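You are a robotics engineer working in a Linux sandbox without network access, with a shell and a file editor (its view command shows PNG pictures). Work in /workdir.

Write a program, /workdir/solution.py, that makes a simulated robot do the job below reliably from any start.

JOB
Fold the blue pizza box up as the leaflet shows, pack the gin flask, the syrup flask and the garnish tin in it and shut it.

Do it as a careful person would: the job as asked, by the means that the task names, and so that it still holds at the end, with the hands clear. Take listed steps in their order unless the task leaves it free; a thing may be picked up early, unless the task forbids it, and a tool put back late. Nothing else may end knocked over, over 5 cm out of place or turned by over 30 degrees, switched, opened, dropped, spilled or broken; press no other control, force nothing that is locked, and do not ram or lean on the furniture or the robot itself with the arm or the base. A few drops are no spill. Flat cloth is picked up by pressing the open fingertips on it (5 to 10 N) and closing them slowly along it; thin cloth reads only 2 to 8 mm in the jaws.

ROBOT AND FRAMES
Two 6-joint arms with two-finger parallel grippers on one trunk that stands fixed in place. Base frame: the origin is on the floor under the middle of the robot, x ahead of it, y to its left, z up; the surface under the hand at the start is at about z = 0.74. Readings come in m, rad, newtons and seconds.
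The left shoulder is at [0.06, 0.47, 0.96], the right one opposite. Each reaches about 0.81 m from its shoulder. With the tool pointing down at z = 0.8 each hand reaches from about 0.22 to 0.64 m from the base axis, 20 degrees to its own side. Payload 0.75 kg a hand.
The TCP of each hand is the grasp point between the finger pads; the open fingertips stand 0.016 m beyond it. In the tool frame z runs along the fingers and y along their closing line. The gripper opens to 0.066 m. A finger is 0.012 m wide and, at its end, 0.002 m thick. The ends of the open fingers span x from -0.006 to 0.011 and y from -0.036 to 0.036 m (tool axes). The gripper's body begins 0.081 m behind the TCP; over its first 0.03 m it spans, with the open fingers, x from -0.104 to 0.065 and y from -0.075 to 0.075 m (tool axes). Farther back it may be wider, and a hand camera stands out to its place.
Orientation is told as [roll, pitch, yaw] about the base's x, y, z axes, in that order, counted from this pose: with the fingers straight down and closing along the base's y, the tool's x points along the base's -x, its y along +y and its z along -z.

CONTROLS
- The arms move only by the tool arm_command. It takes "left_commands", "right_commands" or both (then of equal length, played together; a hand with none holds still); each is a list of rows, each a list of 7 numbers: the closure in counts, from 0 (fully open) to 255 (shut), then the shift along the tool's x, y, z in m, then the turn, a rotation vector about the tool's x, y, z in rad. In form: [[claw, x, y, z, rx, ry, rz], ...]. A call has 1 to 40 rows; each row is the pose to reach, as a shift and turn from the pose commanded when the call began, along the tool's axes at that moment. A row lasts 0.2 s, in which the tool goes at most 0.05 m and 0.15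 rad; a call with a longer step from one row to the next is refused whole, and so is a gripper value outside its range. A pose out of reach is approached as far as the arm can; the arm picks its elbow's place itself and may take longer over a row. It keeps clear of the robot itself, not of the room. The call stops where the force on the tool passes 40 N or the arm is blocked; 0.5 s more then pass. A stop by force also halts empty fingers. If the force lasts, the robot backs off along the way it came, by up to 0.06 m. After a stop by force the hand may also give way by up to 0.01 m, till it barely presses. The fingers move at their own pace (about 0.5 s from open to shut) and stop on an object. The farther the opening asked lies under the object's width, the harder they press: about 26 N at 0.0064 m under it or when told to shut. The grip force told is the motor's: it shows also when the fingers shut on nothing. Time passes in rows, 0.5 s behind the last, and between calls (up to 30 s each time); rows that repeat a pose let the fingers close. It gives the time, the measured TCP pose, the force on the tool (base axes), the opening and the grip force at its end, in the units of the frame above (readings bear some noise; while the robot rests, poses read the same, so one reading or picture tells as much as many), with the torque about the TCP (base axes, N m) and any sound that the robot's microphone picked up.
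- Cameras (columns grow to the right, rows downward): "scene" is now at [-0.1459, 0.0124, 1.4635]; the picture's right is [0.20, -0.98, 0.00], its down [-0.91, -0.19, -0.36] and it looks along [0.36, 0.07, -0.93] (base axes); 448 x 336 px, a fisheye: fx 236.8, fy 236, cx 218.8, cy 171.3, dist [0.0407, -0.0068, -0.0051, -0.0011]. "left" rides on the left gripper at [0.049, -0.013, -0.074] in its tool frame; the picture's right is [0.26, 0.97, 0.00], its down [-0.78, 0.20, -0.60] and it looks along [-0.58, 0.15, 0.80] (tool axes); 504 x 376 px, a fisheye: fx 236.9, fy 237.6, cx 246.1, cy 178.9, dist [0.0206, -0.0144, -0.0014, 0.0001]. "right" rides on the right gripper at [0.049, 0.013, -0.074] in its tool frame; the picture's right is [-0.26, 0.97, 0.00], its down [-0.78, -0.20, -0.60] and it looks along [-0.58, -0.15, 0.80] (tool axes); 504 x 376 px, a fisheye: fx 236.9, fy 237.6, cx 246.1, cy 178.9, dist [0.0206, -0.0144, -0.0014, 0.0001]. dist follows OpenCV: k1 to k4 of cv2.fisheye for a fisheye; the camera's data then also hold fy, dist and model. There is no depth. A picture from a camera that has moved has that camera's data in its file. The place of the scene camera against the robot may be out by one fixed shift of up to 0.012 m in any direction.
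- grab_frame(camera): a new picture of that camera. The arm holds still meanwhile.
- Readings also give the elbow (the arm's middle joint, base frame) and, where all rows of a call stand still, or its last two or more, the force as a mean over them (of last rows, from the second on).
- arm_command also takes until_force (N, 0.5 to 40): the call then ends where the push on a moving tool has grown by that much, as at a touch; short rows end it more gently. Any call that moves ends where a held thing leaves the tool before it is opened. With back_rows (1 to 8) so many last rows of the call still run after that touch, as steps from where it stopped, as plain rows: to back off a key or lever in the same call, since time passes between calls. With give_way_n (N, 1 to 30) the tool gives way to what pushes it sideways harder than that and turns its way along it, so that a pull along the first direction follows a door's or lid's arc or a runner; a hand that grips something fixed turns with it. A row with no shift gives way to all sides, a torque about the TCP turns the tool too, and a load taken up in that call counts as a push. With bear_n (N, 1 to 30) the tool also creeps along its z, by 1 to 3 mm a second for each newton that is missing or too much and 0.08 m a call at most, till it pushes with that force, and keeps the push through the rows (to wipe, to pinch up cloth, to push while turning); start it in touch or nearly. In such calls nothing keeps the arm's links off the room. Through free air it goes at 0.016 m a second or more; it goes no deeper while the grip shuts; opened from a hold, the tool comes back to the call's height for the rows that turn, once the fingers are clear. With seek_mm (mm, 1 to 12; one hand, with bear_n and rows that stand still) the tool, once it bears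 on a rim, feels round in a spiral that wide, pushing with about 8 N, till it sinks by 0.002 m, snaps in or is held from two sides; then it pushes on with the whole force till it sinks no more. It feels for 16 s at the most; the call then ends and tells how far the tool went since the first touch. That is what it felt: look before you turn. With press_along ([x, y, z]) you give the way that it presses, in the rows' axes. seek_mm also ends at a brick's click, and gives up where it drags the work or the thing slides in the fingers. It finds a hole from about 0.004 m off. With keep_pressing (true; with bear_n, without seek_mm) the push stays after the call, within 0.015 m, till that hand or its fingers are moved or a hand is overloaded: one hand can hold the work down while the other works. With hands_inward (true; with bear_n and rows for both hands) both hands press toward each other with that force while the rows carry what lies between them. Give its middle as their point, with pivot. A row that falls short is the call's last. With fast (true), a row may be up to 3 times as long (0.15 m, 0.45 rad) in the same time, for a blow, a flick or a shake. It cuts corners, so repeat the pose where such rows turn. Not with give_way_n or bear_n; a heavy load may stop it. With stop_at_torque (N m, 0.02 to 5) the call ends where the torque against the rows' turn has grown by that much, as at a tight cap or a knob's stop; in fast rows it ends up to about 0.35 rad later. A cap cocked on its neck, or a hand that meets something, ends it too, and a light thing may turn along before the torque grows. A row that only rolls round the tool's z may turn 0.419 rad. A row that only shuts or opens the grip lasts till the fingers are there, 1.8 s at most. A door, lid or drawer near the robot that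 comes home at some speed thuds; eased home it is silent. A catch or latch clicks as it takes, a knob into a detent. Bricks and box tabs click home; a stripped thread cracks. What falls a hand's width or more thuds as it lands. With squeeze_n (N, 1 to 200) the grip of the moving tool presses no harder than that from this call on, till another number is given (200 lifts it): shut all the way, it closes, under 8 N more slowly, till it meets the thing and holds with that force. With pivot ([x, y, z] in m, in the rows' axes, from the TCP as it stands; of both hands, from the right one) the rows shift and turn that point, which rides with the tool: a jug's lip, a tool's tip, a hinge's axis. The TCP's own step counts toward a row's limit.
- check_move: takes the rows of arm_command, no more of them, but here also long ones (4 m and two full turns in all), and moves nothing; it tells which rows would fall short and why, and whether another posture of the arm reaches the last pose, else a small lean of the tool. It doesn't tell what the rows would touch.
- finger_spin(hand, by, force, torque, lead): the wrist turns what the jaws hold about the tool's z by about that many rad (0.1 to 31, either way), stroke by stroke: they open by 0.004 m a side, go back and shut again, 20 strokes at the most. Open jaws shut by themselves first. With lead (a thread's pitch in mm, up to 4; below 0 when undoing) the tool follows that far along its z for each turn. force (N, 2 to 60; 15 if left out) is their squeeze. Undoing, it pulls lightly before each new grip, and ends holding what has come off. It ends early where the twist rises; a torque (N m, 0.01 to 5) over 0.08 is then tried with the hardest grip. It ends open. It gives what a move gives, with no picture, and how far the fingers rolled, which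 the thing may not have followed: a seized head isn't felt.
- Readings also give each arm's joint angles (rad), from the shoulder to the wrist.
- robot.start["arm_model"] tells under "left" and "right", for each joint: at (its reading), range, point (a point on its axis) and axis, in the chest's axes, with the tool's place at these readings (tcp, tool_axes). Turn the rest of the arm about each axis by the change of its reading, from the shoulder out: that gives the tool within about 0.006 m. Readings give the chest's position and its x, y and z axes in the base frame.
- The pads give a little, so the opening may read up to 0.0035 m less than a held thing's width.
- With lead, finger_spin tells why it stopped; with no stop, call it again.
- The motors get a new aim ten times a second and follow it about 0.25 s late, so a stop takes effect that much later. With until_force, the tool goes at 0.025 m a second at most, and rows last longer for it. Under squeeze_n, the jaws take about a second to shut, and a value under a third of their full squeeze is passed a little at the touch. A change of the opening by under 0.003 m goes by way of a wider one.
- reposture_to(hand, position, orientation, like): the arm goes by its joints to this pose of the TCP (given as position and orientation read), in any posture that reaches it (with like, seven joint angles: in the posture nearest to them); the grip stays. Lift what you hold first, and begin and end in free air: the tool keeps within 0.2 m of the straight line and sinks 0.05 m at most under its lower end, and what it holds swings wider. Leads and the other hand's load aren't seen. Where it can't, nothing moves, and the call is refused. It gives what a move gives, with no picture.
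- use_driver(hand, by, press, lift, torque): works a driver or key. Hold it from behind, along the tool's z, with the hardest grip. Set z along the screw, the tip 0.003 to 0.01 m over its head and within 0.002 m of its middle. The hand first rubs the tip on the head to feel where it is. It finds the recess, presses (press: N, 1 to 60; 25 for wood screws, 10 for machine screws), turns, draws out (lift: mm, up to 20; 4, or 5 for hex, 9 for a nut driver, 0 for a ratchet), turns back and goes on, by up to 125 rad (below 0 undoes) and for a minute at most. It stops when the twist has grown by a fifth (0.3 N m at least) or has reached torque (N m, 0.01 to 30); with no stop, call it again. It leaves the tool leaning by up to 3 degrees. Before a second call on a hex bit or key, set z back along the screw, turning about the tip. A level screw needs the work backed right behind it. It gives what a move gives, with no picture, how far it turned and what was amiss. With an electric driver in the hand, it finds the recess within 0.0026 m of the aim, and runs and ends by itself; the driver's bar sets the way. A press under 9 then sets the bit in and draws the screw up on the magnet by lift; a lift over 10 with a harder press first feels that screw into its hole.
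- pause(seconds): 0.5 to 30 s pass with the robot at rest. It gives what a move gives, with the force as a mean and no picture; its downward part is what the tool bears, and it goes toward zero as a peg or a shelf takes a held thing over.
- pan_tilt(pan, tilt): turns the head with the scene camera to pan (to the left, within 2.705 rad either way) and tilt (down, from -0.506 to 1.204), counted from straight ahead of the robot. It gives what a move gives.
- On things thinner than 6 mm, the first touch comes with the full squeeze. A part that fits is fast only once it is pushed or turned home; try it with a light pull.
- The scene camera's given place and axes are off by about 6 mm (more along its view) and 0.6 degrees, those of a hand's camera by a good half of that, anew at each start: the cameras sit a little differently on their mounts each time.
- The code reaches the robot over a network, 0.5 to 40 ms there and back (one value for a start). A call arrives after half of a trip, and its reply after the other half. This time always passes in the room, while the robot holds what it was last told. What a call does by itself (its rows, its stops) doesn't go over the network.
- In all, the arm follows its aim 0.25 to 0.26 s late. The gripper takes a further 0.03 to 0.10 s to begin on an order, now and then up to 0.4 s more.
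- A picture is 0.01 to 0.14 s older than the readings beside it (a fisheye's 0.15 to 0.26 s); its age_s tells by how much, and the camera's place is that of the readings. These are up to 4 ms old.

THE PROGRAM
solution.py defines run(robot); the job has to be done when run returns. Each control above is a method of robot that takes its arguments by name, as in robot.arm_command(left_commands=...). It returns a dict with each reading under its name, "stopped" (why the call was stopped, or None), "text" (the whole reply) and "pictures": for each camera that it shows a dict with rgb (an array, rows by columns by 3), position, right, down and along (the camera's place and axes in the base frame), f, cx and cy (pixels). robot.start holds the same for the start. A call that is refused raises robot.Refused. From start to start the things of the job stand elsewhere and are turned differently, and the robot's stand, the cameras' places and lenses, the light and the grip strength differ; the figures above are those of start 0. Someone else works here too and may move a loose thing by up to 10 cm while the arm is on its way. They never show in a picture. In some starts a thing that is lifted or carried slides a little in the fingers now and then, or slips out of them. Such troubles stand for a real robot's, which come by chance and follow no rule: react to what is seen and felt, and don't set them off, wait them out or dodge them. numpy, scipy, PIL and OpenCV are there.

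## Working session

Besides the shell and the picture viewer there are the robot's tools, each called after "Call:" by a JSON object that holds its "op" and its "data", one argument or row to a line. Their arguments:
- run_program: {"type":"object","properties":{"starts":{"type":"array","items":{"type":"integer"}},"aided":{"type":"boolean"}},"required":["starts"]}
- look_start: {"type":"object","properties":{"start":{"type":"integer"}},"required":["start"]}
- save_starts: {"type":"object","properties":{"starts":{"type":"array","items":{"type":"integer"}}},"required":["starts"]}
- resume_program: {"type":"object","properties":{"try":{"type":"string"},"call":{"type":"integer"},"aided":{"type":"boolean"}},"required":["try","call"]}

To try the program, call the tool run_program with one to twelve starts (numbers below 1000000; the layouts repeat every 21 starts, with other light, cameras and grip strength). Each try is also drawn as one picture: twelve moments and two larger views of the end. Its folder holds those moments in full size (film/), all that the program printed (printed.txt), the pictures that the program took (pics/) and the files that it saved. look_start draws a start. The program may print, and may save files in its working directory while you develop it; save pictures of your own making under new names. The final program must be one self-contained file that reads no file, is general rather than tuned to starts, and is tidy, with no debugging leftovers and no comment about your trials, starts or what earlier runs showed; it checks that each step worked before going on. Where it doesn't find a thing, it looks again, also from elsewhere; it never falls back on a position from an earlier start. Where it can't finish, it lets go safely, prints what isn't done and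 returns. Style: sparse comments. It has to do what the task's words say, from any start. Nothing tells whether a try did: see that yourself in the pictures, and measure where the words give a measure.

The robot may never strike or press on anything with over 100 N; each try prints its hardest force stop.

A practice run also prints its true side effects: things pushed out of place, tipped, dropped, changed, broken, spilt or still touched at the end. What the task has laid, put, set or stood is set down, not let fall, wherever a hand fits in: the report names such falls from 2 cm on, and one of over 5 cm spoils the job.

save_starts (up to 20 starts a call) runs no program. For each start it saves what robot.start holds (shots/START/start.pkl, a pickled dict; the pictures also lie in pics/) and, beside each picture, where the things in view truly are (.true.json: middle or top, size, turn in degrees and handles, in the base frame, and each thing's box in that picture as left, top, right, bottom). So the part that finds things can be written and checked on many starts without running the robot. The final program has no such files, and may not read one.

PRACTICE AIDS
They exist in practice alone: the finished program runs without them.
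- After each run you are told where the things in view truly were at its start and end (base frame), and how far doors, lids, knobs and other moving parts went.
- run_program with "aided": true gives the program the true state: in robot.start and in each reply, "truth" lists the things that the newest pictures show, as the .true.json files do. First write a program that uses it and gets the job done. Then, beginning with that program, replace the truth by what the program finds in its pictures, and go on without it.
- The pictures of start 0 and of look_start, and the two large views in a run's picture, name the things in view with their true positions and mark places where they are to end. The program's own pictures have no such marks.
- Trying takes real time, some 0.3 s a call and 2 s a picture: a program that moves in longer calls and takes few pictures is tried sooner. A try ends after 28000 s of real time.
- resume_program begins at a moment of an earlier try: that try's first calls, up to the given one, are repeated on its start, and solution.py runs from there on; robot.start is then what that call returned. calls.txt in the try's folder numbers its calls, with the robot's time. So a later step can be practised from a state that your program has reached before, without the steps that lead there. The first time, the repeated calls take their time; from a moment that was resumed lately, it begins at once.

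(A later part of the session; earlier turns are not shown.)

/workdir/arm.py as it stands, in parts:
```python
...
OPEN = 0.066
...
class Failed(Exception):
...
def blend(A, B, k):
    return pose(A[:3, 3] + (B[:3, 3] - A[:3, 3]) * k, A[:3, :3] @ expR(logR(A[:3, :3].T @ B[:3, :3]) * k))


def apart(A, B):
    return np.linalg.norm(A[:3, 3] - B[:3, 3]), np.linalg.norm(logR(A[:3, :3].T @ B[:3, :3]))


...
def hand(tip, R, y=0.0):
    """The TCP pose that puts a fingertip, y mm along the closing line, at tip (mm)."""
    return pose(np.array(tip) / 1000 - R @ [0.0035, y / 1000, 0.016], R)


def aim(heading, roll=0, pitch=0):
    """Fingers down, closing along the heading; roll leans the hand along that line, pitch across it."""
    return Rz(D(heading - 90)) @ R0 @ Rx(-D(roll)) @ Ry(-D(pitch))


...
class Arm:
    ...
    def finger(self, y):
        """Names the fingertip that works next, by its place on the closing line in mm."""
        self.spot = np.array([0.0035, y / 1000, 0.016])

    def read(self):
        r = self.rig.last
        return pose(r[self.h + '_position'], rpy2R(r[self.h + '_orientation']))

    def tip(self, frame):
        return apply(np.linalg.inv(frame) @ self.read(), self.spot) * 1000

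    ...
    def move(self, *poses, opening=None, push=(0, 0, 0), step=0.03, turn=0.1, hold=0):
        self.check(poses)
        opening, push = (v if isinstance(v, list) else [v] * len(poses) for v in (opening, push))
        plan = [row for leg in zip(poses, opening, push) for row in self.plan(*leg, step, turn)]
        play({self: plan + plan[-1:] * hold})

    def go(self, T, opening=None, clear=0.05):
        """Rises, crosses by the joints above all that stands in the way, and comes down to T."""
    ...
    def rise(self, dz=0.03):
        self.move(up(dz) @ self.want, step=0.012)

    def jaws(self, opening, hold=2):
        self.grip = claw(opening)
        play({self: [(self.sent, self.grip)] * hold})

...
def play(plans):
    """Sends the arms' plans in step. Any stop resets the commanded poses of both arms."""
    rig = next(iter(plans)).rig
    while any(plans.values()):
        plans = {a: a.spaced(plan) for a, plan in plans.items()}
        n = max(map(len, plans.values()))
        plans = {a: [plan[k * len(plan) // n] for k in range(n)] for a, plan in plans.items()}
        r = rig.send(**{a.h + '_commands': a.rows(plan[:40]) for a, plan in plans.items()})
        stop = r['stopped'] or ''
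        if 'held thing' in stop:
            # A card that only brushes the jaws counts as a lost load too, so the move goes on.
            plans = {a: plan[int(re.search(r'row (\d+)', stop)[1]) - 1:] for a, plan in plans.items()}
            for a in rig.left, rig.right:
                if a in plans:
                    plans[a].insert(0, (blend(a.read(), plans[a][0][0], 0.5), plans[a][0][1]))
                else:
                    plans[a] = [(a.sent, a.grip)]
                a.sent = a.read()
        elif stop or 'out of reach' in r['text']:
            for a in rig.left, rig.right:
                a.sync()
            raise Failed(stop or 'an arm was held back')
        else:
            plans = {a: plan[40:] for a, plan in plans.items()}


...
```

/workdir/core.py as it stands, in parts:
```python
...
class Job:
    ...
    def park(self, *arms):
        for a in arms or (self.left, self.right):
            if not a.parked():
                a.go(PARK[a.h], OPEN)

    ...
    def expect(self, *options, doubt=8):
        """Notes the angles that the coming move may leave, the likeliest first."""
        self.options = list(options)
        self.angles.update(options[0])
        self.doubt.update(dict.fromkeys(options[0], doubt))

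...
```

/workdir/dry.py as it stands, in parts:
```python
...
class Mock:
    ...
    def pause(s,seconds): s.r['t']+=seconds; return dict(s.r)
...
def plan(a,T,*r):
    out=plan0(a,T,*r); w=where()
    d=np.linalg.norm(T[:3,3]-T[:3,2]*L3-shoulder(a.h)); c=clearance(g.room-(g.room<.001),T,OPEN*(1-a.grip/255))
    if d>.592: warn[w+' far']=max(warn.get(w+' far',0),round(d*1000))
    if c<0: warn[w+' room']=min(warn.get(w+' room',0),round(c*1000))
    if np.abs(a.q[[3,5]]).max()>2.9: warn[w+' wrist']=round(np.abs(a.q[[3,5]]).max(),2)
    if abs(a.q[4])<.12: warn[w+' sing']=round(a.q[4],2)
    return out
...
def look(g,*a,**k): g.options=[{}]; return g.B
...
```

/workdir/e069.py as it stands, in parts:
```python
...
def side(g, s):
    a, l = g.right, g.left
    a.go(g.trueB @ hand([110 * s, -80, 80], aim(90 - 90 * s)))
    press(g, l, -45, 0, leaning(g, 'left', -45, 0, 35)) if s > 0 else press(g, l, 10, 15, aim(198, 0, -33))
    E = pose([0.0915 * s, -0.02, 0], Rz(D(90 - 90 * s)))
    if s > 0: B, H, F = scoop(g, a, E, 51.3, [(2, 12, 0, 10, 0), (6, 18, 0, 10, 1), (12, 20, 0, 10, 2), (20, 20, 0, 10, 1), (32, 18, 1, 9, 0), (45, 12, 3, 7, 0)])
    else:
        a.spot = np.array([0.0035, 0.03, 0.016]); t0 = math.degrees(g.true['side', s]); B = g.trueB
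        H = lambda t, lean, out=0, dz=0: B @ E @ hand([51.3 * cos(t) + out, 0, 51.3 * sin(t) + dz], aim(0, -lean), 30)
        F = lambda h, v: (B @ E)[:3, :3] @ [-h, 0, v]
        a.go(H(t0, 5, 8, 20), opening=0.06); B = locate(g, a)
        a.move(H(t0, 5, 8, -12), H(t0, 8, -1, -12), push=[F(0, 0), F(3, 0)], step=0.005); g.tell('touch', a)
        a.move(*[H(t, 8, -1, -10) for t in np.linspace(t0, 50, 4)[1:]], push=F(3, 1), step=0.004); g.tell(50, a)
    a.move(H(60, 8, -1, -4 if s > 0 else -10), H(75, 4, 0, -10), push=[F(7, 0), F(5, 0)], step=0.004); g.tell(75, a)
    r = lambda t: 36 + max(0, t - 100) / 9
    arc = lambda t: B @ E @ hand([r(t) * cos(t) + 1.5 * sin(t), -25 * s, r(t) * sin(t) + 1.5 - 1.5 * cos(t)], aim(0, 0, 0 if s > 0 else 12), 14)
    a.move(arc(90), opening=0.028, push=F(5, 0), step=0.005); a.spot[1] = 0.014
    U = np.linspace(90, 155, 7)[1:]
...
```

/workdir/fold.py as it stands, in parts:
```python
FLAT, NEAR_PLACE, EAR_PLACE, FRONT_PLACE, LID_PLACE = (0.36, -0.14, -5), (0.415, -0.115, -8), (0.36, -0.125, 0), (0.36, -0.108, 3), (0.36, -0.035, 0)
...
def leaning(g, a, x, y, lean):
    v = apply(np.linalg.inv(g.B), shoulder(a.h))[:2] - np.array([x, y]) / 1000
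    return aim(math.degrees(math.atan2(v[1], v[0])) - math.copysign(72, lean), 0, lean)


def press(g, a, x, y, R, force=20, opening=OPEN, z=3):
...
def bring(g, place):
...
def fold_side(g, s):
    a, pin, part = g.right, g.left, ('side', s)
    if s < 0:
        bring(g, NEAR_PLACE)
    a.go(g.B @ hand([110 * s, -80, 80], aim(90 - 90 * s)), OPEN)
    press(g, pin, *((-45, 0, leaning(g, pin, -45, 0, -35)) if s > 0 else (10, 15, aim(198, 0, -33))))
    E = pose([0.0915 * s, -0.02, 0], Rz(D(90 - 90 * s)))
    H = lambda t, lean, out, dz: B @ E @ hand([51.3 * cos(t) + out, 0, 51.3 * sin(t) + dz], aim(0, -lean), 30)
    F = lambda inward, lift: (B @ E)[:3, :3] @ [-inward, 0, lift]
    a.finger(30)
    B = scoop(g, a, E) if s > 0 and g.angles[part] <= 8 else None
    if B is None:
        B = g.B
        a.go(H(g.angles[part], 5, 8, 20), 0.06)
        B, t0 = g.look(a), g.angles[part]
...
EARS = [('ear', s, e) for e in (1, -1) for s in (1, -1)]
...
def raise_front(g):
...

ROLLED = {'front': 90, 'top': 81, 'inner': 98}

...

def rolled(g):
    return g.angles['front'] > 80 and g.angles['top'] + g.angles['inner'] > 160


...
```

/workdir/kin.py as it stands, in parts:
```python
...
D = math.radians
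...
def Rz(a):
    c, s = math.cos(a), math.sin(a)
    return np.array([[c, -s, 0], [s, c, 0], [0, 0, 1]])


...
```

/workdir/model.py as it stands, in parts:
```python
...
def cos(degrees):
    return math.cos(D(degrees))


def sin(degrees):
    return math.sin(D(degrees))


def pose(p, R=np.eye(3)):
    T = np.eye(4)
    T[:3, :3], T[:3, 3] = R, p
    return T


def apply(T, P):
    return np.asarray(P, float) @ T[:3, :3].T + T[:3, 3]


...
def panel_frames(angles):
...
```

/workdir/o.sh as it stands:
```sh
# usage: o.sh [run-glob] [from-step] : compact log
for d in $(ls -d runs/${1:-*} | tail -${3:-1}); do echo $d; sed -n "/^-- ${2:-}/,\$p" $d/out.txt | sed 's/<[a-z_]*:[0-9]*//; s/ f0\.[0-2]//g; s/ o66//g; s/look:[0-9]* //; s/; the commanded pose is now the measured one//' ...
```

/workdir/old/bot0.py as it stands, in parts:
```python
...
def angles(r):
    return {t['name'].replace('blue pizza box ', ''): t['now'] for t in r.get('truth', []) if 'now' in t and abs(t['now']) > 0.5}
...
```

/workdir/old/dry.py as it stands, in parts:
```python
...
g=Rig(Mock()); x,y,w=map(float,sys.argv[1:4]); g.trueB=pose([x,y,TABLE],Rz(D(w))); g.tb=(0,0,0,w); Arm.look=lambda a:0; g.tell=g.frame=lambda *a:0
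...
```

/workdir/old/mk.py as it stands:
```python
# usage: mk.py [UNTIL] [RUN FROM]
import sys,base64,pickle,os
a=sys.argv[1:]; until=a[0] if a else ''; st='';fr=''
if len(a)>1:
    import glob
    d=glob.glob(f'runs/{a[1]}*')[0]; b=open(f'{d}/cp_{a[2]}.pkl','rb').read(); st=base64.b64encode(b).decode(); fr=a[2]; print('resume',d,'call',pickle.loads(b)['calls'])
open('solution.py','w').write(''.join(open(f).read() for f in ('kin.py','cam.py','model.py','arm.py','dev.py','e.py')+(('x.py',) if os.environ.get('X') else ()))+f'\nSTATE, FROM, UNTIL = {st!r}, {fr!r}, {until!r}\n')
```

```bash
cd /workdir && cat > ed.py <<'EOF'
def sub(f, a, b, n=1):
    s = open(f).read()
    assert s.count(a) == n, (f, a[:60], s.count(a))
    open(f, 'w').write(s.replace(a, b))
EOF
python3 - <<'EOF'
from ed import sub
sub('fold.py', "    press(g, pin, *((-45, 0, leaning(g, pin, -45, 0, -35)) if s > 0 else (10, 15, aim(198, 0, -33))))\n",
"""    if s > 0:
        press(g, pin, -45, 0, leaning(g, pin, -45, 0, -35))
    else:
        press(g, pin, 18, 15, aim(198, 0, -33), opening=0.046)
""")
sub('arm.py', """    rig = next(iter(plans)).rig
""", """    rig, forced = next(iter(plans)).rig, 0
""")
sub('arm.py', """        if 'held thing' in stop:
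            # A card that only brushes the jaws counts as a lost load too, so the move goes on.
            plans = {a: plan[int(re.search(r'row (\\d+)', stop)[1]) - 1:] for a, plan in plans.items()}
            for a in rig.left, rig.right:
                if a in plans:
                    plans[a].insert(0, (blend(a.read(), plans[a][0][0], 0.5), plans[a][0][1]))
                else:
                    plans[a] = [(a.sent, a.grip)]
                a.sent = a.read()
""", """        row, forced = re.search(r'row (\\d+)', stop), forced + ('force' in stop)
        if row and ('held thing' in stop or 'force' in stop and forced < 2):
            # Card that brushes the jaws counts as a lost load, and the joints' friction as force, so the move goes on.
            for a in rig.left, rig.right:
                plans[a] = plans[a][int(row[1]) - 1:] if a in plans else [(a.sent, a.grip)]
                (C, grip), a.sent = plans[a][0], a.read()
                n = 2 + int(apart(a.sent, C)[0] / 0.02)
                plans[a][:0] = [(blend(a.sent, C, k / n), grip) for k in range(1, n)]
""")
s = open('fold.py').read()
i, j = s.index('ROLLED = '), s.index('def rolled')
s = s[:i] + '''ROLL = 'front', 'top', 'inner'
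ROLLS = [dict(zip(ROLL, angles)) for angles in ((90, 81, 98), (52, 55, 30), (52, 50, 64), (52, 15, 74))]


def roll_front(g):
    """Raises the front wall and rolls the inner wall over the ears till its tabs reach the base."""
    a, pin, E = g.left, g.right, pose([-0.02, 0, 0], Rz(D(90)))
    bring(g, FRONT_PLACE)
    press(g, pin, -10, -20, aim(0, 0, -33))
    if g.angles['front'] < 33:
        raise_front(g)

    def behind(front, top, inner=0, out=0, dz=0):
        way = max(front + top + inner, 102)
        y, z = apply(panel_frames({'front': front, 'top': top, 'inner': inner})['inner'], [0, 0.202, 0])[1:] * 1000
        return B @ E @ hand([y - 28 * cos(way) + out, 0, z - 28 * sin(way) + dz], aim(0, -20, 10), -36)

    def squeeze(y, z, lean, less=None, push=(0, 0), **kw):
        width = (98 - y) / cos(lean)
        a.finger(-width / 2)
        T = B @ E @ hand([y - 3, 0, z], aim(0, -lean, 10), -width / 2)
        a.move(T, opening=None if less is None else (width - less) / 1000, push=F(*push), **kw)

    astride = lambda front, out=0, dz=0: B @ E @ hand([97 + 42 * cos(front) + out, 0, 42 * sin(front) + dz], aim(0, -35, 10), 33)
    F = lambda inward, down: B[:3, :3] @ [0, -inward, -down]
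    B = g.B
    a.finger(-36)
    a.go(behind(*map(g.angles.get, ROLL), 12, 50), OPEN)
    B = g.look(a)
    f0, t0, i0 = map(g.angles.get, ROLL)
    if f0 < 30:
        raise Failed('the front wall fell back')
    g.expect(*ROLLS, dict(zip(ROLL, (f0, t0, i0))), doubt=6)
    if t0 + i0 < 50:
        a.move(behind(f0, t0, i0, 12, 50), behind(f0, t0, i0, 12), behind(f0, t0, i0), step=0.008)
        a.move(*[behind(f, t0, i0) for f in np.linspace(f0, 92, 5)[1:]], push=F(2, 0), step=0.008)
        way = [t for t in (12, 25, 40, 55, 70) if t > t0] + [90]
        a.move(*[behind(92, t) for t in way], push=[F(8 * cos(t), 8 * sin(t)) for t in way], step=0.005)
    else:
        a.finger(33)
        a.move(astride(f0, 16, 70), astride(f0, 16), step=0.01)
        a.move(*map(astride, np.linspace(f0, 92, 5)), push=F(4, 0), step=0.006)
        squeeze(60, 68, 35, 0, (4, 0), step=0.005)
    squeeze(61, 54, 20, 0, (5, 6), step=0.003, hold=2)
    for y, z, lean, inward in (61, 46, 18, 4), (64, 34, 13, 2), (67, 22, 7, 0), (71, 14, 0, 0):
        squeeze(y, z, lean, 0 if z < 40 else None, (inward, 11), step=0.003)
    for _ in range(5):
        if a.tip(B)[2] < 9.5:
            break
        z -= min(4, a.tip(B)[2] - 7.5)
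        squeeze(y, z, 0, None, (0, 11), step=0.001, hold=1)
    z = a.tip(B)[2]
    for y, less in (77, 5), (83, 5), (89, 9):
        squeeze(y, z, 0, less, (0, 5), step=0.003, hold=2)
    with contextlib.suppress(Failed):
        squeeze(y, z - 2, 0, None, (0, 13), hold=1)
        squeeze(y, z - 2, -8, None, (0, 13), turn=0.04)
        g.pause(4)
    squeeze(y, z + 2, 0)
    a.jaws(0.03)
    a.jaws(OPEN)
    a.rise(0.08)
    pin.rise(0.07)
    g.park(pin)
    a.go(g.B @ hand([0, 70, 90], aim(90, 0, 10)))
    g.look(a)
    g.angles.update({part: 88 for part in EARS if rolled(g)})


''' + s[j:]
open('fold.py', 'w').write(s)
EOF
grep -n ROLLED *.py | grep -v solution; python3 dry.py 2 5 8 2>&1 | tail -5; cat mk.py; cat dry.py | head -60
```

```text
   t 922 calls 380 cpu 4 {}
5
   t 933 calls 388 cpu 3 {}
8
   t 918 calls 379 cpu 4 {}
# usage: mk.py final | mk.py UNTIL TRIES [RUN STEP]
import sys,base64,pickle,glob,zlib
FILES=('kin.py','cam.py','model.py','arm.py','see.py','core.py','fold.py','lid.py','items.py','main.py')
def source(dev=True):
    src='';spans=[]
    for f in FILES:
        n=src.count('\n'); src+=open(f).read()
        if f in FILES[5:9]: spans.append((f,n,src.count('\n')))
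    return src+(open('dev.py').read()+f'\nSPANS = {spans!r}\n' if dev else '')
if __name__=='__main__':
    a=sys.argv[1:]; st=''
    if a[0]=='final': open('solution.py','w').write(source(False)); sys.exit()
    if len(a)>2:
        d=glob.glob(f'runs/{a[2]}*')[0]; b=open(f'{d}/cp_{a[3]}.pkl','rb').read(); st=base64.b64encode(zlib.compress(b)).decode(); print('resume',d,'call',pickle.loads(b)['spy']['calls'])
    open('solution.py','w').write(source()+f'STATE, UNTIL, TRIES = {st!r}, {int(a[0])}, {int(a[1])}\n')
# usage: dry.py layouts... : reach / leaflet check without the robot
import sys,pickle,time
from mk import source
from lay import layout
exec(source()+"STATE=''\n")
say=builtins.print
Failed.__init__=lambda e,*a:(Exception.__init__(e,*a),print('    FAILED',where(),*a))[0]
class Mock:
    class Refused(Exception): pass
    def __init__(s,i):
        s.start=pickle.load(open(f'shots/{i}/start.pkl','rb')); s.r=dict(s.start,text='',stopped=None); s.T,s.P=layout(i)
    def arm_command(s,**kw):
        for h in SIDE:
            if h+'_commands' in kw:
                a=getattr(g,h); T=fk(h,a.q); s.r[h+'_position']=T[:3,3]; s.r[h+'_orientation']=Rot.from_matrix(T[:3,:3]@R0).as_euler('xyz'); s.r[h+'_opening']=max(.002,OPEN*(1-a.grip/255)); s.r[h+'_grasp_force']=15; s.r[h+'_joint angles']=np.insert(a.q,2,0)
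        s.r['t']+=.2*len(list(kw.values())[0])+.5; s.n=getattr(s,'n',0)+1
        return dict(s.r)
    def pause(s,seconds): s.r['t']+=seconds; return dict(s.r)
plan0=Arm.plan
def plan(a,T,*r):
    out=plan0(a,T,*r); w=where()
    d=np.linalg.norm(T[:3,3]-T[:3,2]*L3-shoulder(a.h)); c=clearance(g.room-(g.room<.001),T,OPEN*(1-a.grip/255))
    if d>.592: warn[w+' far']=max(warn.get(w+' far',0),round(d*1000))
    if c<0: warn[w+' room']=min(warn.get(w+' room',0),round(c*1000))
    if np.abs(a.q[[3,5]]).max()>2.9: warn[w+' wrist']=round(np.abs(a.q[[3,5]]).max(),2)
    if abs(a.q[4])<.12: warn[w+' sing']=round(a.q[4],2)
    return out
Arm.plan=plan; Arm.pinch=lambda a,*r:a.jaws(0)
def look(g,*a,**k): g.options=[{}]; return g.B
Job.look=look; Job.watch=lambda g,*a:look(g) is not None; Job.survey=lambda g:g.park()
def spot(g,a,n,b=0): return True
holds=lambda a,n:True
sd=set_down
def set_down(a,T,name): sd(a,T,name); V and print('    ',a.h,name,np.round(T[:2,3]*1000),'lean %.0f'%math.degrees(math.acos(-T[2,2])))
V='-v' in sys.argv; last=int(sys.argv[sys.argv.index('-u')+1]) if '-u' in sys.argv else 99
for i in [int(x) for x in sys.argv[1:(sys.argv+['-v']).index('-u' if '-u' in sys.argv else '-v')]]:
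    m=Mock(i); g=Job(m); warn={}; b=m.T['blue pizza box']; g.B=planar(*b['centre'][:2],D(b['yaw']-180)); t0=time.time()
    g.items={n:planar(*m.T[n]['centre'][:2],D(m.T[n]['yaw'])) for n in ITEMS}
    cam=Cam(m.P[-1]); cam.view=clear_view(cam,'scene'); B=find_box(cam,g.B,{},[[0]],.05)[0]; cam.p+=(g.B-Sight(cam,B,{},{},(.008,.008,.05),(0,0,.008,0,0,0),B[:3,3],gap=3,reaches=(12,6)).B)[:3,3]
    map_table(g,cam); g.park(); print(i)
    for what,done,step in STEPS[1:last]:
        try:
            for k in range(3):
                if not done(g): step(g); g.clicks=2*('click' in what)
            if not done(g): print('   NOT DONE',what)
            if 'ready' in what and in_the_way(g): print('   in the way',in_the_way(g))
        except Failed as e: break
    print('   t %.0f calls %d cpu %.0f'%(m.r['t'],m.n,time.time()-t0),warn)
```

```bash
cd /workdir && python3 mk.py 99 4
```

```text
(no output)
```

Call:
{"op": "run_program", "data": {
  "starts": [5,2,1,4],
  "aided": true
}}

```text
start 5: the program ran to its end; ended at 1122 s after 577 calls; force stops 1, the hardest at 40 N; side effects: none; picture: runs/076_start5/film.png
truly, at the start (base frame, m): blue pizza box middle [0.405, -0.28, 0.741], turned 159.0 degrees; gin flask middle [0.436, 0.019, 0.751], turned 70.0 degrees; blue pizza box inside top [0.405, -0.282, 0.743], turned 159.0 degrees; syrup flask middle [0.577, 0.044, 0.751], turned -108.0 degrees; garnish tin middle [0.573, -0.047, 0.752], turned -20.0 degrees; blue pizza box right front ear middle [0.339, -0.125, 0.741], turned to -0.0 degrees (shut 90.0, open 0.0); blue pizza box inner wall middle [0.468, -0.112, 0.741], turned to 0.0 degrees (shut 90.0, open 0.0); blue pizza box back wall middle [0.362, -0.395, 0.741], turned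 to -0.0 degrees (shut 90.0, open 0.0); blue pizza box wall top middle [0.458, -0.139, 0.741], turned to -0.0 degrees (shut 90.0, open 0.0); blue pizza box right side middle [0.295, -0.239, 0.741], turned to 0.0 degrees (shut 90.0, open 0.0); blue pizza box right back ear middle [0.253, -0.353, 0.741], turned to 0.0 degrees (shut 90.0, open 0.0); blue pizza box front wall middle [0.448, -0.166, 0.741], turned to -0.0 degrees (shut 90.0, open 0.0); blue pizza box left side middle [0.515, -0.322, 0.741], turned to 0.0 degrees (shut 90.0, open 0.0); blue pizza box left back ear middle [0.472, -0.435, 0.741], turned to 0.0 degrees (shut 90.0, open 0.0); blue pizza box lid middle [0.321, -0.504, 0.741], turned to 0.0 degrees (shut 90.0, open 0.0); blue pizza box right lid wing middle [0.22, -0.47, 0.741], turned to 0.0 degrees (shut 90.0, open 0.0)
truly, at the end (base frame, m): blue pizza box middle [0.364, -0.036, 0.741], turned -177.0 degrees; blue pizza box inside top [0.364, -0.038, 0.743], turned -177.0 degrees; blue pizza box wall top middle [0.359, 0.058, 0.793], turned to 82.9 degrees (shut 90.0, open 0.0); blue pizza box front wall middle [0.359, 0.061, 0.767], turned to 89.5 degrees (shut 90.0, open 0.0); blue pizza box inner wall middle [0.359, 0.054, 0.768], turned to 96.3 degrees (shut 90.0, open 0.0); siphon spout middle [0.542, 0.33, 0.778], turned -90.0 degrees; blue pizza box back wall middle [0.368, -0.132, 0.767], turned to 90.2 degrees (shut 90.0, open 0.0)
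truly, parts that move: blue pizza box right front ear turns from 90 (shut) to 0 (open) degrees: -0 at the start, -73.3 to 145.7 on the way, 89.6 at the end; blue pizza box inner wall turns from 90 (shut) to 0 (open) degrees: 0 at the start, -0.1 to 109.5 on the way, 96.3 at the end; blue pizza box back wall turns from 90 (shut) to 0 (open) degrees: -0 at the start, -2.7 to 90.6 on the way, 90.2 at the end; blue pizza box wall top turns from 90 (shut) to 0 (open) degrees: -0 at the start, -0.1 to 99 on the way, 82.9 at the end; blue pizza box right side turns from 90 (shut) to 0 (open) degrees: 0 at the start, 0 to 159.7 on the way, 90.6 at the end; blue pizza box right back ear turns from 90 (shut) to 0 (open) degrees: 0 at the start, -73.5 to 154.3 on the way, 91.6 at the end; blue pizza box front wall turns from 90 (shut) to 0 (open) degrees: -0 at the start, -4 to 90.5 on the way, 89.5 at the end; blue pizza box left side turns from 90 (shut) to 0 (open) degrees: 0 at the start, -0.1 to 158.6 on the way, 89.9 at the end

start 2: the program ran to its end; ended at 592 s after 333 calls; force stops 0; side effects: none; picture: runs/076_start2/film.png
truly, at the start (base frame, m): blue pizza box middle [0.329, -0.241, 0.741], turned 172.0 degrees; gin flask middle [0.393, 0.144, 0.751], turned 102.0 degrees; blue pizza box inside top [0.329, -0.242, 0.743], turned 172.0 degrees; syrup flask middle [0.372, 0.036, 0.751], turned 99.0 degrees; garnish tin middle [0.528, 0.018, 0.752], turned -57.0 degrees; blue pizza box left side middle [0.445, -0.257, 0.741], turned to 0.0 degrees (shut 90.0, open 0.0); blue pizza box front wall middle [0.346, -0.12, 0.741], turned to -0.0 degrees (shut 90.0, open 0.0); blue pizza box wall top middle [0.35, -0.091, 0.741],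 turned to -0.0 degrees (shut 90.0, open 0.0); blue pizza box back wall middle [0.312, -0.362, 0.741], turned to -0.0 degrees (shut 90.0, open 0.0); blue pizza box right side middle [0.213, -0.224, 0.741], turned to 0.0 degrees (shut 90.0, open 0.0); blue pizza box left front ear middle [0.462, -0.136, 0.741], turned to -0.0 degrees (shut 90.0, open 0.0); blue pizza box inner wall middle [0.354, -0.063, 0.741], turned to 0.0 degrees (shut 90.0, open 0.0); blue pizza box left back ear middle [0.427, -0.378, 0.741], turned to 0.0 degrees (shut 90.0, open 0.0); blue pizza box right front ear middle [0.23, -0.103, 0.741], turned to -0.0 degrees (shut 90.0, open 0.0); blue pizza box right back ear middle [0.196, -0.345, 0.741], turned to 0.0 degrees (shut 90.0, open 0.0); blue pizza box lid middle [0.295, -0.478, 0.741], turned to 0.0 degrees (shut 90.0, open 0.0)
truly, at the end (base frame, m): blue pizza box middle [0.358, -0.114, 0.742], turned -179.0 degrees; gin flask middle [0.393, 0.144, 0.751], turned 102.0 degrees; blue pizza box inside top [0.358, -0.116, 0.743], turned -179.0 degrees; syrup flask middle [0.276, 0.148, 0.751], turned 22.0 degrees; garnish tin middle [0.486, 0.171, 0.752], turned -109.0 degrees; blue pizza box right lid wing middle [0.256, -0.359, 0.742], turned to 1.2 degrees (shut 90.0, open 0.0); blue pizza box lid flap middle [0.366, -0.465, 0.742], turned to 0.0 degrees (shut 90.0, open 0.0); blue pizza box lid middle [0.363, -0.353, 0.741], turned to 0.0 degrees (shut 90.0, open 0.0); blue pizza box right back ear middle [0.251, -0.232, 0.766], turned to -38.3 degrees (shut 90.0, open 0.0); riser tube middle [0.49, 0.48, 0.831], turned -90.0 degrees; siphon spout middle [0.492, 0.38, 0.778], turned -90.0 degrees; blue pizza box back wall middle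 [0.361, -0.236, 0.742], turned to -0.0 degrees (shut 90.0, open 0.0); blue pizza box left lid wing middle [0.47, -0.354, 0.742], turned to 0.0 degrees (shut 90.0, open 0.0); blue pizza box inner wall middle [0.354, 0.066, 0.742], turned to 0.1 degrees (shut 90.0, open 0.0); soda charger middle [0.49, 0.43, 0.778], turned -90.0 degrees; blue pizza box left back ear middle [0.472, -0.225, 0.766], turned to -42.4 degrees (shut 90.0, open 0.0)
truly, parts that move: blue pizza box left side turns from 90 (shut) to 0 (open) degrees: 0 at the start, 0 to 159.9 on the way, 88.1 at the end; blue pizza box front wall turns from 90 (shut) to 0 (open) degrees: -0 at the start, -3.7 to 2 on the way, 0 at the end; blue pizza box wall top turns from 90 (shut) to 0 (open) degrees: -0 at the start, -0.1 to 2.3 on the way, -0.1 at the end; blue pizza box back wall turns from 90 (shut) to 0 (open) degrees: -0 at the start, -2.3 to 13.3 on the way, -0 at the end; blue pizza box right side turns from 90 (shut) to 0 (open) degrees: 0 at the start, 0 to 157.9 on the way, 88.3 at the end; blue pizza box left front ear turns from 90 (shut) to 0 (open) degrees: -0 at the start, -74.9 to 136.1 on the way, 80.5 at the end; blue pizza box inner wall turns from 90 (shut) to 0 (open) degrees: 0 at the start, 0 to 3.6 on the way, 0.1 at the end; blue pizza box left back ear turns from 90 (shut) to 0 (open) degrees: 0 at the start, -74.9 to 0.2 on the way, -42.4 at the end

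start 1: the program ran to its end; ended at 1012 s after 538 calls; force stops 0; side effects: none; picture: runs/076_start1/film.png
truly, at the start (base frame, m): blue pizza box middle [0.417, -0.133, 0.741], turned -163.0 degrees; gin flask middle [0.307, 0.113, 0.751], turned 31.0 degrees; blue pizza box inside top [0.418, -0.134, 0.743], turned -163.0 degrees; syrup flask middle [0.411, 0.203, 0.751], turned -164.0 degrees; garnish tin middle [0.555, 0.18, 0.752], turned 32.0 degrees; blue pizza box right side middle [0.305, -0.168, 0.741], turned to 0.0 degrees (shut 90.0, open 0.0); blue pizza box inner wall middle [0.363, 0.039, 0.741], turned to 0.0 degrees (shut 90.0, open 0.0); blue pizza box right front ear middle [0.269, -0.051, 0.741], turned to -0.0 degrees (shut 90.0, open 0.0); blue pizza box wall top middle [0.372, 0.012, 0.741], turned to -0.0 degrees (shut 90.0, open 0.0); blue pizza box front wall middle [0.381, -0.016, 0.741], turned to -0.0 degrees (shut 90.0, open 0.0); blue pizza box right back ear middle [0.342, -0.284, 0.741], turned to 0.0 degrees (shut 90.0, open 0.0); blue pizza box back wall middle [0.454, -0.249, 0.741], turned to -0.0 degrees (shut 90.0, open 0.0); blue pizza box left front ear middle [0.492, 0.019, 0.741], turned to -0.0 degrees (shut 90.0, open 0.0); blue pizza box left side middle [0.529, -0.098, 0.741], turned to 0.0 degrees (shut 90.0, open 0.0); blue pizza box left back ear middle [0.565, -0.214, 0.741], turned to 0.0 degrees (shut 90.0, open 0.0); blue pizza box right lid wing middle [0.388, -0.396, 0.741], turned to 0.0 degrees (shut 90.0, open 0.0)
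truly, at the end (base frame, m): blue pizza box middle [0.361, -0.037, 0.741], turned -177.0 degrees; blue pizza box inside top [0.361, -0.038, 0.743], turned -177.0 degrees; blue pizza box wall top middle [0.357, 0.057, 0.793], turned to 82.3 degrees (shut 90.0, open 0.0); blue pizza box front wall middle [0.357, 0.06, 0.767], turned to 89.5 degrees (shut 90.0, open 0.0); blue pizza box inner wall middle [0.357, 0.053, 0.768], turned to 96.8 degrees (shut 90.0, open 0.0); blue pizza box back wall middle [0.365, -0.133, 0.767], turned to 90.5 degrees (shut 90.0, open 0.0)
truly, parts that move: blue pizza box right side turns from 90 (shut) to 0 (open) degrees: 0 at the start, 0 to 158.6 on the way, 90.6 at the end; blue pizza box inner wall turns from 90 (shut) to 0 (open) degrees: 0 at the start, 0 to 108.5 on the way, 96.8 at the end; blue pizza box right front ear turns from 90 (shut) to 0 (open) degrees: -0 at the start, -70.6 to 144.2 on the way, 89.6 at the end; blue pizza box wall top turns from 90 (shut) to 0 (open) degrees: -0 at the start, -0.4 to 98.3 on the way, 82.3 at the end; blue pizza box front wall turns from 90 (shut) to 0 (open) degrees: -0 at the start, -3.4 to 90.5 on the way, 89.5 at the end; blue pizza box right back ear turns from 90 (shut) to 0 (open) degrees: 0 at the start, -70.6 to 154.9 on the way, 92.1 at the end; blue pizza box back wall turns from 90 (shut) to 0 (open) degrees: -0 at the start, -2.6 to 90.6 on the way, 90.5 at the end; blue pizza box left front ear turns from 90 (shut) to 0 (open) degrees: -0 at the start, -74.7 to 143.1 on the way, 89.6 at the end

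start 4: the program ran to its end; ended at 284 s after 181 calls; force stops 0; side effects: none; picture: runs/076_start4/film.png
truly, at the start (base frame, m): blue pizza box middle [0.473, -0.176, 0.741], turned -161.0 degrees; gin flask middle [0.304, 0.15, 0.751], turned -132.0 degrees; blue pizza box inside top [0.474, -0.177, 0.743], turned -161.0 degrees; syrup flask middle [0.417, 0.061, 0.751], turned -45.0 degrees; garnish tin middle [0.536, 0.184, 0.752], turned 85.0 degrees; blue pizza box right side middle [0.362, -0.214, 0.741], turned to 0.0 degrees (shut 90.0, open 0.0); blue pizza box right front ear middle [0.322, -0.098, 0.741], turned to -0.0 degrees (shut 90.0, open 0.0); blue pizza box inner wall middle [0.414, -0.006, 0.741], turned to 0.0 degrees (shut 90.0, open 0.0); blue pizza box front wall middle [0.433, -0.06, 0.741], turned to -0.0 degrees (shut 90.0, open 0.0); blue pizza box wall top middle [0.424, -0.033, 0.741], turned to -0.0 degrees (shut 90.0, open 0.0); blue pizza box right back ear middle [0.402, -0.329, 0.741], turned to 0.0 degrees (shut 90.0, open 0.0); blue pizza box back wall middle [0.513, -0.291, 0.741], turned to -0.0 degrees (shut 90.0, open 0.0); blue pizza box left front ear middle [0.544, -0.022, 0.741], turned to -0.0 degrees (shut 90.0, open 0.0); blue pizza box left side middle [0.584, -0.137, 0.741], turned to 0.0 degrees (shut 90.0, open 0.0)
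truly, at the end (base frame, m): blue pizza box middle [0.363, -0.091, 0.741], turned 179.0 degrees; gin flask middle [0.302, 0.154, 0.751], turned -92.0 degrees; blue pizza box inside top [0.363, -0.093, 0.743], turned 179.0 degrees; syrup flask middle [0.418, 0.134, 0.751], turned 89.0 degrees; garnish tin middle [0.536, 0.184, 0.752], turned 85.0 degrees; blue pizza box right lid wing middle [0.252, -0.332, 0.742], turned to 0.2 degrees (shut 90.0, open 0.0); blue pizza box lid flap middle [0.358, -0.443, 0.742], turned to 0.1 degrees (shut 90.0, open 0.0); blue pizza box lid middle [0.359, -0.33, 0.742], turned to -0.0 degrees (shut 90.0, open 0.0); blue pizza box right back ear middle [0.244, -0.211, 0.742], turned to 0.2 degrees (shut 90.0, open 0.0); blue pizza box left lid wing middle [0.466, -0.336, 0.742], turned to 0.2 degrees (shut 90.0, open 0.0); blue pizza box back wall middle [0.361, -0.213, 0.742], turned to 0.0 degrees (shut 90.0, open 0.0); blue pizza box inner wall middle [0.366, 0.088, 0.742], turned to 0.1 degrees (shut 90.0, open 0.0); siphon spout middle [0.492, 0.43, 0.778], turned -90.0 degrees; riser tube middle [0.49, 0.53, 0.831], turned -90.0 degrees; blue pizza box wall top middle [0.365, 0.06, 0.742], turned to -0.1 degrees (shut 90.0, open 0.0); blue pizza box right front ear middle [0.248, 0.033, 0.742], turned to 0.0 degrees (shut 90.0, open 0.0)
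truly, parts that move: blue pizza box right side turns from 90 (shut) to 0 (open) degrees: 0 at the start, 0 to 0.2 on the way, 0.2 at the end; blue pizza box right front ear turns from 90 (shut) to 0 (open) degrees: -0 at the start, -0 to -0 on the way, 0 at the end; blue pizza box inner wall turns from 90 (shut) to 0 (open) degrees: 0 at the start, 0 to 0.3 on the way, 0.1 at the end; blue pizza box front wall turns from 90 (shut) to 0 (open) degrees: -0 at the start, -0 to 0.2 on the way, 0.1 at the end; blue pizza box wall top turns from 90 (shut) to 0 (open) degrees: -0 at the start, -0.2 to -0 on the way, -0.1 at the end; blue pizza box right back ear turns from 90 (shut) to 0 (open) degrees: 0 at the start, 0 to 0.2 on the way, 0.2 at the end; blue pizza box back wall turns from 90 (shut) to 0 (open) degrees: -0 at the start, -0 to 0.1 on the way, 0 at the end; blue pizza box left front ear turns from 90 (shut) to 0 (open) degrees: -0 at the start, -0 to -0 on the way, 0 at the end
```

```bash
cd /workdir; sh o.sh 076_start2 5 | cut -c1-200 | head -70; sh o.sh 076_start4 1 | cut -c1-200 | head -110
```

```text
runs/076_start2
-- 5 turn the ears in: call 208 t 350
#209 take_wall:77 r[81 -51 72] o40
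#210 take_wall:77 r[93 -56 71] o40
   see #212 94/122 odd2 local[-1 0 -2] world[1 0] -1 e+-:-10(-42) e--:-21(-38)
#213 take_wall:79 r[92 -50 20] o40
#214 take_wall:80 r[91 -50 19] o2 f31.8
#215 slide:87 r[92 -50 19] o2 f32.0 box=357,-124,1,0
#216 bring:96 r[91 -51 17] o30
#217 bring:97 r[92 -50 70] o30
   see #220 159/153 odd23 local[4 5 3] world[5 2] 1 e+-:-10(-42) e--:-21(-38)
#224 press:26 l[5 182 11] f0.3
#227 fold_ears:231 r[108 121 65] o50 F[-18 -21 0]
   see #229 180/190 odd9 local[-2 3 0] world[2 3] 0 e+-:-10(-42)
#230 fold_ears:233 r[103 118 23] o50
#231 fold_ears:234 r[105 119 24] o2 f32.2 e++=-30
#232 fold_ears:236 r[70 79 26] o2 f31.3 F[19 23 -6] s+=86 front=-3.7 top=1.3 e++=127 inner=1.7 box=353,-125,0,1
#233 fold_ears:236 r[74 78 29] o4 f32.1 s+=82 front=-1.4 back=-2.3 e++=135
#234 fold_ears:237 front=-3.6 top=2.3 inner=3.6
#235 fold_ears:241 r[67 96 28] o2 f31.8 front=-2.3 top=1.3 back=-1.2 e++=91 inner=1.7
#236 fold_ears:242 r[65 98 29] o20 front=-1.1 back=0.0 e++=81 inner=0.4
#237 fold_ears:243 r[65 97 78]
   see #239 132/146 odd7 local[-2 3 0] world[4 3] 1 e++:81(81) e+-:-10(-42)
#240 fold_ears:231 r[-99 119 65] o50
   see #242 140/155 odd6 local[-3 4 -5] world[1 4] 0 e+-:-10(-42)
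#243 fold_ears:233 r[-108 122 26] o50
#244 fold_ears:234 r[-109 122 25] o2 f32.2 s-=91 e-+=-31
#245 fold_ears:236 r[-69 76 25] o2 f32.1 s+=84 front=-0.0 top=-0.1 e-+=130
#246 fold_ears:236 r[-76 71 25] o2 f32.2 s-=88 e-+=144
#247 fold_ears:237 front=-2.0
#248 fold_ears:241 r[-62 96 26] o2 f31.8 front=-0.9 e-+=90 box=350,-126,0,0
#249 fold_ears:242 r[-62 96 26] o20 e-+=86
#250 fold_ears:243 r[-65 94 75]
   see #252 258/266 odd6 local[-1 4 -1] world[0 3] -0 e+-:-10(-42) e-+:88(86)
#253 fold_ears:231 r[99 -131 70] o50
   see #255 115/155 odd3 local[0 0 2] world[1 3] -1 e+-:-10(-42)
#256 fold_ears:233 r[95 -133 36] o50
#257 fold_ears:234 r[94 -134 35] o0 f25.0
   FAILED fold_ears:234 the right hand missed its hold
#258 let_go:120 r[94 -135 34] o30
#259 let_go:121 r[96 -133 88] o30
#260 let_go:121 l[4 206 50] box=349,-121,0,0
   see #263 watch:96 183/191 odd1 local[0 4 0] world[0 4] -0 e+-:-11(-42)
   items #264 survey:105 syr[-2 5 -2] gin[1 6 -2] gar[-2 6 0]
#265 take_wall:77 r[93 -50 69] o40
   see #267 89/108 odd2 local[0 3 1] world[1 4] -1 e+-:-10(-42)
#268 take_wall:79 r[96 -48 23] o40
#269 take_wall:80 r[92 -48 22] o2 f32.3 s+=89 box=352,-120,0,0
#270 slide:87 r[92 -48 23] o2 f32.2 box=363,-127,0,0
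#271 bring:96 r[92 -47 23] o30
#272 bring:97 r[92 -47 73] o30
   see #275 98/102 odd20 local[4 3 6] world[2 2] 1 e+-:-10(-42)
#281 fold_ears:231 r[104 -131 67] o50
   see #283 126/146 odd8 local[1 2 -2] world[1 2] 1 e+-:-3(-42)
#284 fold_ears:233 r[92 -132 34] o50 e+-=-45
#285 fold_ears:234 r[90 -132 31] o0 f24.7 e+-=-42
   FAILED fold_ears:234 the right hand missed its hold
#286 let_go:120 r[90 -133 30] o30
#287 let_go:121 r[91 -133 84] o30
#288 let_go:121 l[7 203 52] box=361,-122,1,0
   see #291 watch:96 179/187 odd2 local[0 3 0] world[0 3] -0 e+-:-3(-42)
   items #292 survey:105 syr[-2 5 -2] gin[1 6 -2] gar[-2 6 0]
   see #295 99/102 odd19 local[7 3 5] world[5 3] 1 e+-:-3(-42)
#298 press:26 l[7 182 11] f0.4
#301 fold_ears:231 r[101 -131 68] o50
   see #303 123/141 odd5 local[-1 0 -1] world[3 2] -0 e+-:-0(-42)
#304 fold_ears:233 r[86 -132 33] o50
#305 fold_ears:234 r[86 -132 31] o0 f16.1
   FAILED fold_ears:234 the right hand missed its hold
#306 let_go:120 r[85 -133 31] o30
runs/076_start4
-- 1 lay the blank ready: call 14 t 17
#15 carry:58 l[15 236 86]
   items #17 spot:37 syr[-2 2 5] gin[0 -6 2]
   item syr[0 3 2] z0
#18 carry:62 l[13 240 41]
#19 carry:62 l[15 242 42]
#20 carry:62 l[16 240 39]
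#21 carry:62 l[16 242 44]
#22 carry:63 l[16 241 12]
#23 carry:64 l[16 240 11] o39 f33.1
#24 carry:67 l[15 242 49] o39 f32.6 syr=415,63,-45,1,48
#25 carry:68 l[59 304 50] o39 f32.6 syr=420,130,88,2,44
#26 set_down:88 l[59 305 47] o39 f33.1 syr=421,131,88,2,41
#27 set_down:88 l[57 302 42] o39 f33.2 syr=419,128,88,2,36
#28 set_down:91 l[56 302 16] o39 f33.2 syr=418,127,88,0,11
#29 set_down:92 l[56 301 16] o46
#30 set_down:93 l[56 301 94]
   items #32 spot:37 syr[0 1 2] gar[-1 5 0]
   item syr[0 2 2] z0
#33 carry:58 l[-60 369 93]
   items #35 spot:37 gin[3 0 2] syr[3 7 2]
   item gin[1 2 3] z0
#36 carry:62 l[-59 370 46]
#37 carry:62 l[-57 374 42]
#38 carry:63 l[-56 375 7]
#39 carry:64 l[-56 375 7] o39 f32.8
#40 carry:67 l[-55 375 49] o39 f33.2 gin=306,153,-132,0,53
#41 carry:68 l[-62 369 51] o39 f32.9 gin=304,152,-93,1,54
#42 set_down:88 l[-61 368 43] o39 f32.8 gin=305,151,-93,1,47
#43 set_down:91 l[-64 373 7] o39 f33.5 gin=301,154,-92,0,11
#44 set_down:92 l[-64 373 7] o46
#45 set_down:93 l[-63 369 93]
   items #47 spot:37 syr[3 7 2] gin[2 2 2]
   item gin[1 2 3] z0
   see #51 132/134 odd2 local[1 -1 1] world[-2 -1] 1 
#55 press:27 r[46 -243 3] o65 F[20 3 18]
   see #59 141/143 odd2 local[0 2 -2] world[0 1] 1 
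#63 press:27 l[3 177 3] F[11 -18 19]
#65 drag:65 l[-1 185 3] r[-13 -239 4] box=382,-146,1,0
#66 drag:68 r[-5 -237 39]
#67 drag:68 l[2 181 29] box=380,-142,1,0
   see #70 watch:96 160/163 odd0 local[-2 0 0] world[-2 0] -0 
-- 2 fold up the far side: call 70 t 112
#71 fold_side:168 r[109 -79 80]
   see #74 100/129 odd3 local[-1 3 -3] world[-1 2] 0 
#79 press:27 l[-46 2 4] F[12 -23 18]
#81 scoop:137 r[149 -16 28] o60
#82 scoop:138 r[147 -16 9] o60
#83 scoop:138 r[146 -19 9] o60
#84 scoop:138 r[149 -15 15] o60
#85 scoop:138 r[146 -17 11] o60
   see #87 110/110 odd2 local[0 -2 -1] world[-1 0] 1 
#88 scoop:142 r[147 -22 1] o61 f3.0
#89 scoop:145 r[142 -22 1] o62 f4.6 F[26 11 -2]
   FAILED scoop:146 the right hand cannot reach [ 0.5 -0.2  0.8]
#90 let_go:121 r[146 -23 48] o60
#91 let_go:121 l[-42 18 40] box=375,-129,1,0
   see #94 watch:96 161/165 odd1 local[-1 0 0] world[-1 0] -1 
   items #95 survey:105 syr[0 1 2] gin[-1 2 2] gar[-1 -1 0]
#96 fold_side:168 r[139 -82 81]
   see #99 105/135 odd3 local[0 3 -2] world[-1 2] -0 
#103 press:27 l[-45 3 4] F[9 -18 20]
#105 scoop:137 r[148 -18 31] o60
#106 scoop:138 r[146 -18 13] o60
#107 scoop:138 r[149 -18 12] o60
   see #109 110/111 odd2 local[0 -4 -1] world[-1 -1] 0 
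#110 scoop:142 r[151 -21 1] o60
#111 scoop:145 r[143 -21 0] o60 f1.5 F[26 12 0]
   FAILED scoop:146 the right hand cannot reach [ 0.5 -0.2  0.8]
#112 let_go:121 r[147 -21 47] o60
#113 let_go:121 l[-44 18 42] box=372,-116,0,0
   see #116 watch:96 160/161 odd1 local[-2 0 0] world[-2 0] -0 
   items #117 survey:105 syr[-3 1 2] gin[-1 2 2] gar[-1 -1 0]
#118 fold_side:168 r[140 -82 82]
   see #121 108/139 odd3 local[-1 2 -2] world[-1 1] 0 
#125 press:27 l[-43 0 4] F[12 -20 19]
#127 scoop:137 r[150 -20 31] o60
#128 scoop:138 r[148 -20 10] o60
#129 scoop:138 r[149 -20 9] o60
#130 scoop:138 r[148 -19 12] o60
   see #132 112/116 odd2 local[0 -2 -1] world[-1 -2] 1 
#133 scoop:142 r[150 -20 1] o60 f1.2
#134 scoop:145 r[141 -20 1] o61 f4.0 F[26 13 -4]
   FAILED scoop:146 the right hand cannot reach [ 0.5 -0.1  0.8]
#135 let_go:121 r[149 -19 51] o60
#136 let_go:121 l[-41 16 40] box=366,-102,0,0
   see #139 watch:96 162/168 odd1 local[-1 0 0] world[-1 0] -0 
   items #140 survey:105 syr[0 1 2] gin[-1 2 2] gar[-1 -1 0]
#141 carry:58 l[66 231 89]
   items #143 spot:37 syr[0 1 2] gar[-1 5 0]
   item syr[0 1 1] z0
#144 carry:62 l[67 231 43]
#145 carry:62 l[63 229 43]
#146 carry:63 l[62 229 9]
#147 carry:64 l[61 230 8] o40 f32.7
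#148 carry:67 l[61 230 45] o40 f33.1 syr=417,128,87,1,48
#149 carry:68 l[61 234 45] o40 f33.1 syr=418,131,89,0,48
#150 set_down:88 l[62 234 43] o40 f32.8
#151 set_down:91 l[61 235 7] o40 f32.9 syr=417,132,89,0,11
#152 set_down:92 l[60 236 4] o46
#153 set_down:93 l[63 233 92]
   items #155 spot:37 syr[1 3 1] gar[-1 5 0]
   item syr[1 1 1] z0
#157 fold_side:168 r[141 -78 87]
   see #160 103/129 odd2 local[0 3 -2] world[-1 1] 0 
#166 scoop:137 r[151 -15 38] o60
#167 scoop:138 r[148 -15 19] o60
#168 scoop:138 r[147 -18 11] o60
#169 scoop:138 r[148 -18 10] o60
```

```bash
cd /workdir && cat sm.py; python3 sm.py 076_start5; python3 sm.py 076_start1
```

```text
# usage: sm.py RUN : anomalies and the state after each step
import sys,glob,re
for d in sorted(glob.glob(f'runs/{sys.argv[1]}*')):
    print('==',d[5:]); st={}; out=[]; step=''; last=None
    KEY={1:['box'],2:['s+'],3:['s-'],4:['s-','s+'],5:['e++','e-+','e+-','e--'],6:['front'],7:['front','top','inner'],8:[],9:['back','lid'],10:['w+'],11:['w-'],12:['flap','back'],13:['flap','back','lid'],14:['gar'],15:['gin'],16:['syr'],17:['back','lid','w+','w-'],18:['box','lid','flap']}
    for l in open(d+'/out.txt'):
        l=l.rstrip()
        if l.startswith('#'):
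            st.update(re.findall(r' ([a-z+-]+)=(\S+)',l)); last=l.split()[0]
            if 'click' in l: out.append('click%d'%l.count('click'))
            for x in l.split(' !')[1:]:
                if 'held thing' not in x and 'click' not in x: out.append('\n   %s %s !%s\n'%(last,l.split()[1],x[:110]))
        elif l.startswith('-- ') or l.startswith('END'):
            if step!='' and step in KEY: out.append('%d:%s'%(step,'/'.join(st.get(k,'?') for k in KEY[step])))
            m=re.match(r'-- (\d+)',l); step=int(m[1]) if m else ''
            if not m: out.append('\n  '+l)
        elif 'FAILED' in l or 'GAVE' in l or 'CRASH' in l or 'Error' in l or 'NO MATCH' in l: out.append('\n   %s %s\n'%(last,l.strip()[:150]))
    print('  '+' '.join(out).replace('\n \n','\n'))
== 076_start5
  1:368,-144,-7,0 
   #123 see #125 look:84<fold_side:195 NO MATCH
   #123 see #125 look:84<fold_side:195 NO MATCH
 2:94 3:18 
   #217 fold_side:203 !stopped in row 8 (left hand): the force on the tool passed its limit at 40 N (the readings are from after the 
 4:93/94 5:86/87/92/89 6:16 click2 7:90/80/100 8: 9:38/-0.5 10:57 11:56 12:68/38 13:96/38/-0.6 14:367,-78,-165,0,15 15:394,-12,3,1,15 16:331,-23,-177,1,14 17:90/52/89/90 18:363,-36,2,0/92/95 
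  -- DONE t 1122 
  END e-+=90 inner=96 back=90 top=83 s-=91 e--=92 front=90 s+=90 e+-=93 lid=92 w-=88 e++=90 flap=95 w+=88
== 076_start1
  1:366,-142,-2,0 2:94 3:18 4:94/90 5:85/86/90/90 6:16 click2 7:90/80/99 8: 9:91/-0.5 10:55 11:56 12:73/34 
   #421 see #423 look:84<flatten_flap:117 NO MATCH
   #421 see #423 look:84<flatten_flap:117 NO MATCH
 13:93/36/-2.6 14:360,-85,3,1,15 15:391,-13,-178,1,14 16:326,-20,-178,1,14 17:90/53/90/90 18:359,-39,2,0/92/93 
  -- DONE t 1012 
  END s-=91 inner=97 e-+=90 top=82 front=90 e--=92 back=90 e++=90 s+=90 e+-=92 w-=88 lid=92 flap=92 w+=88
```

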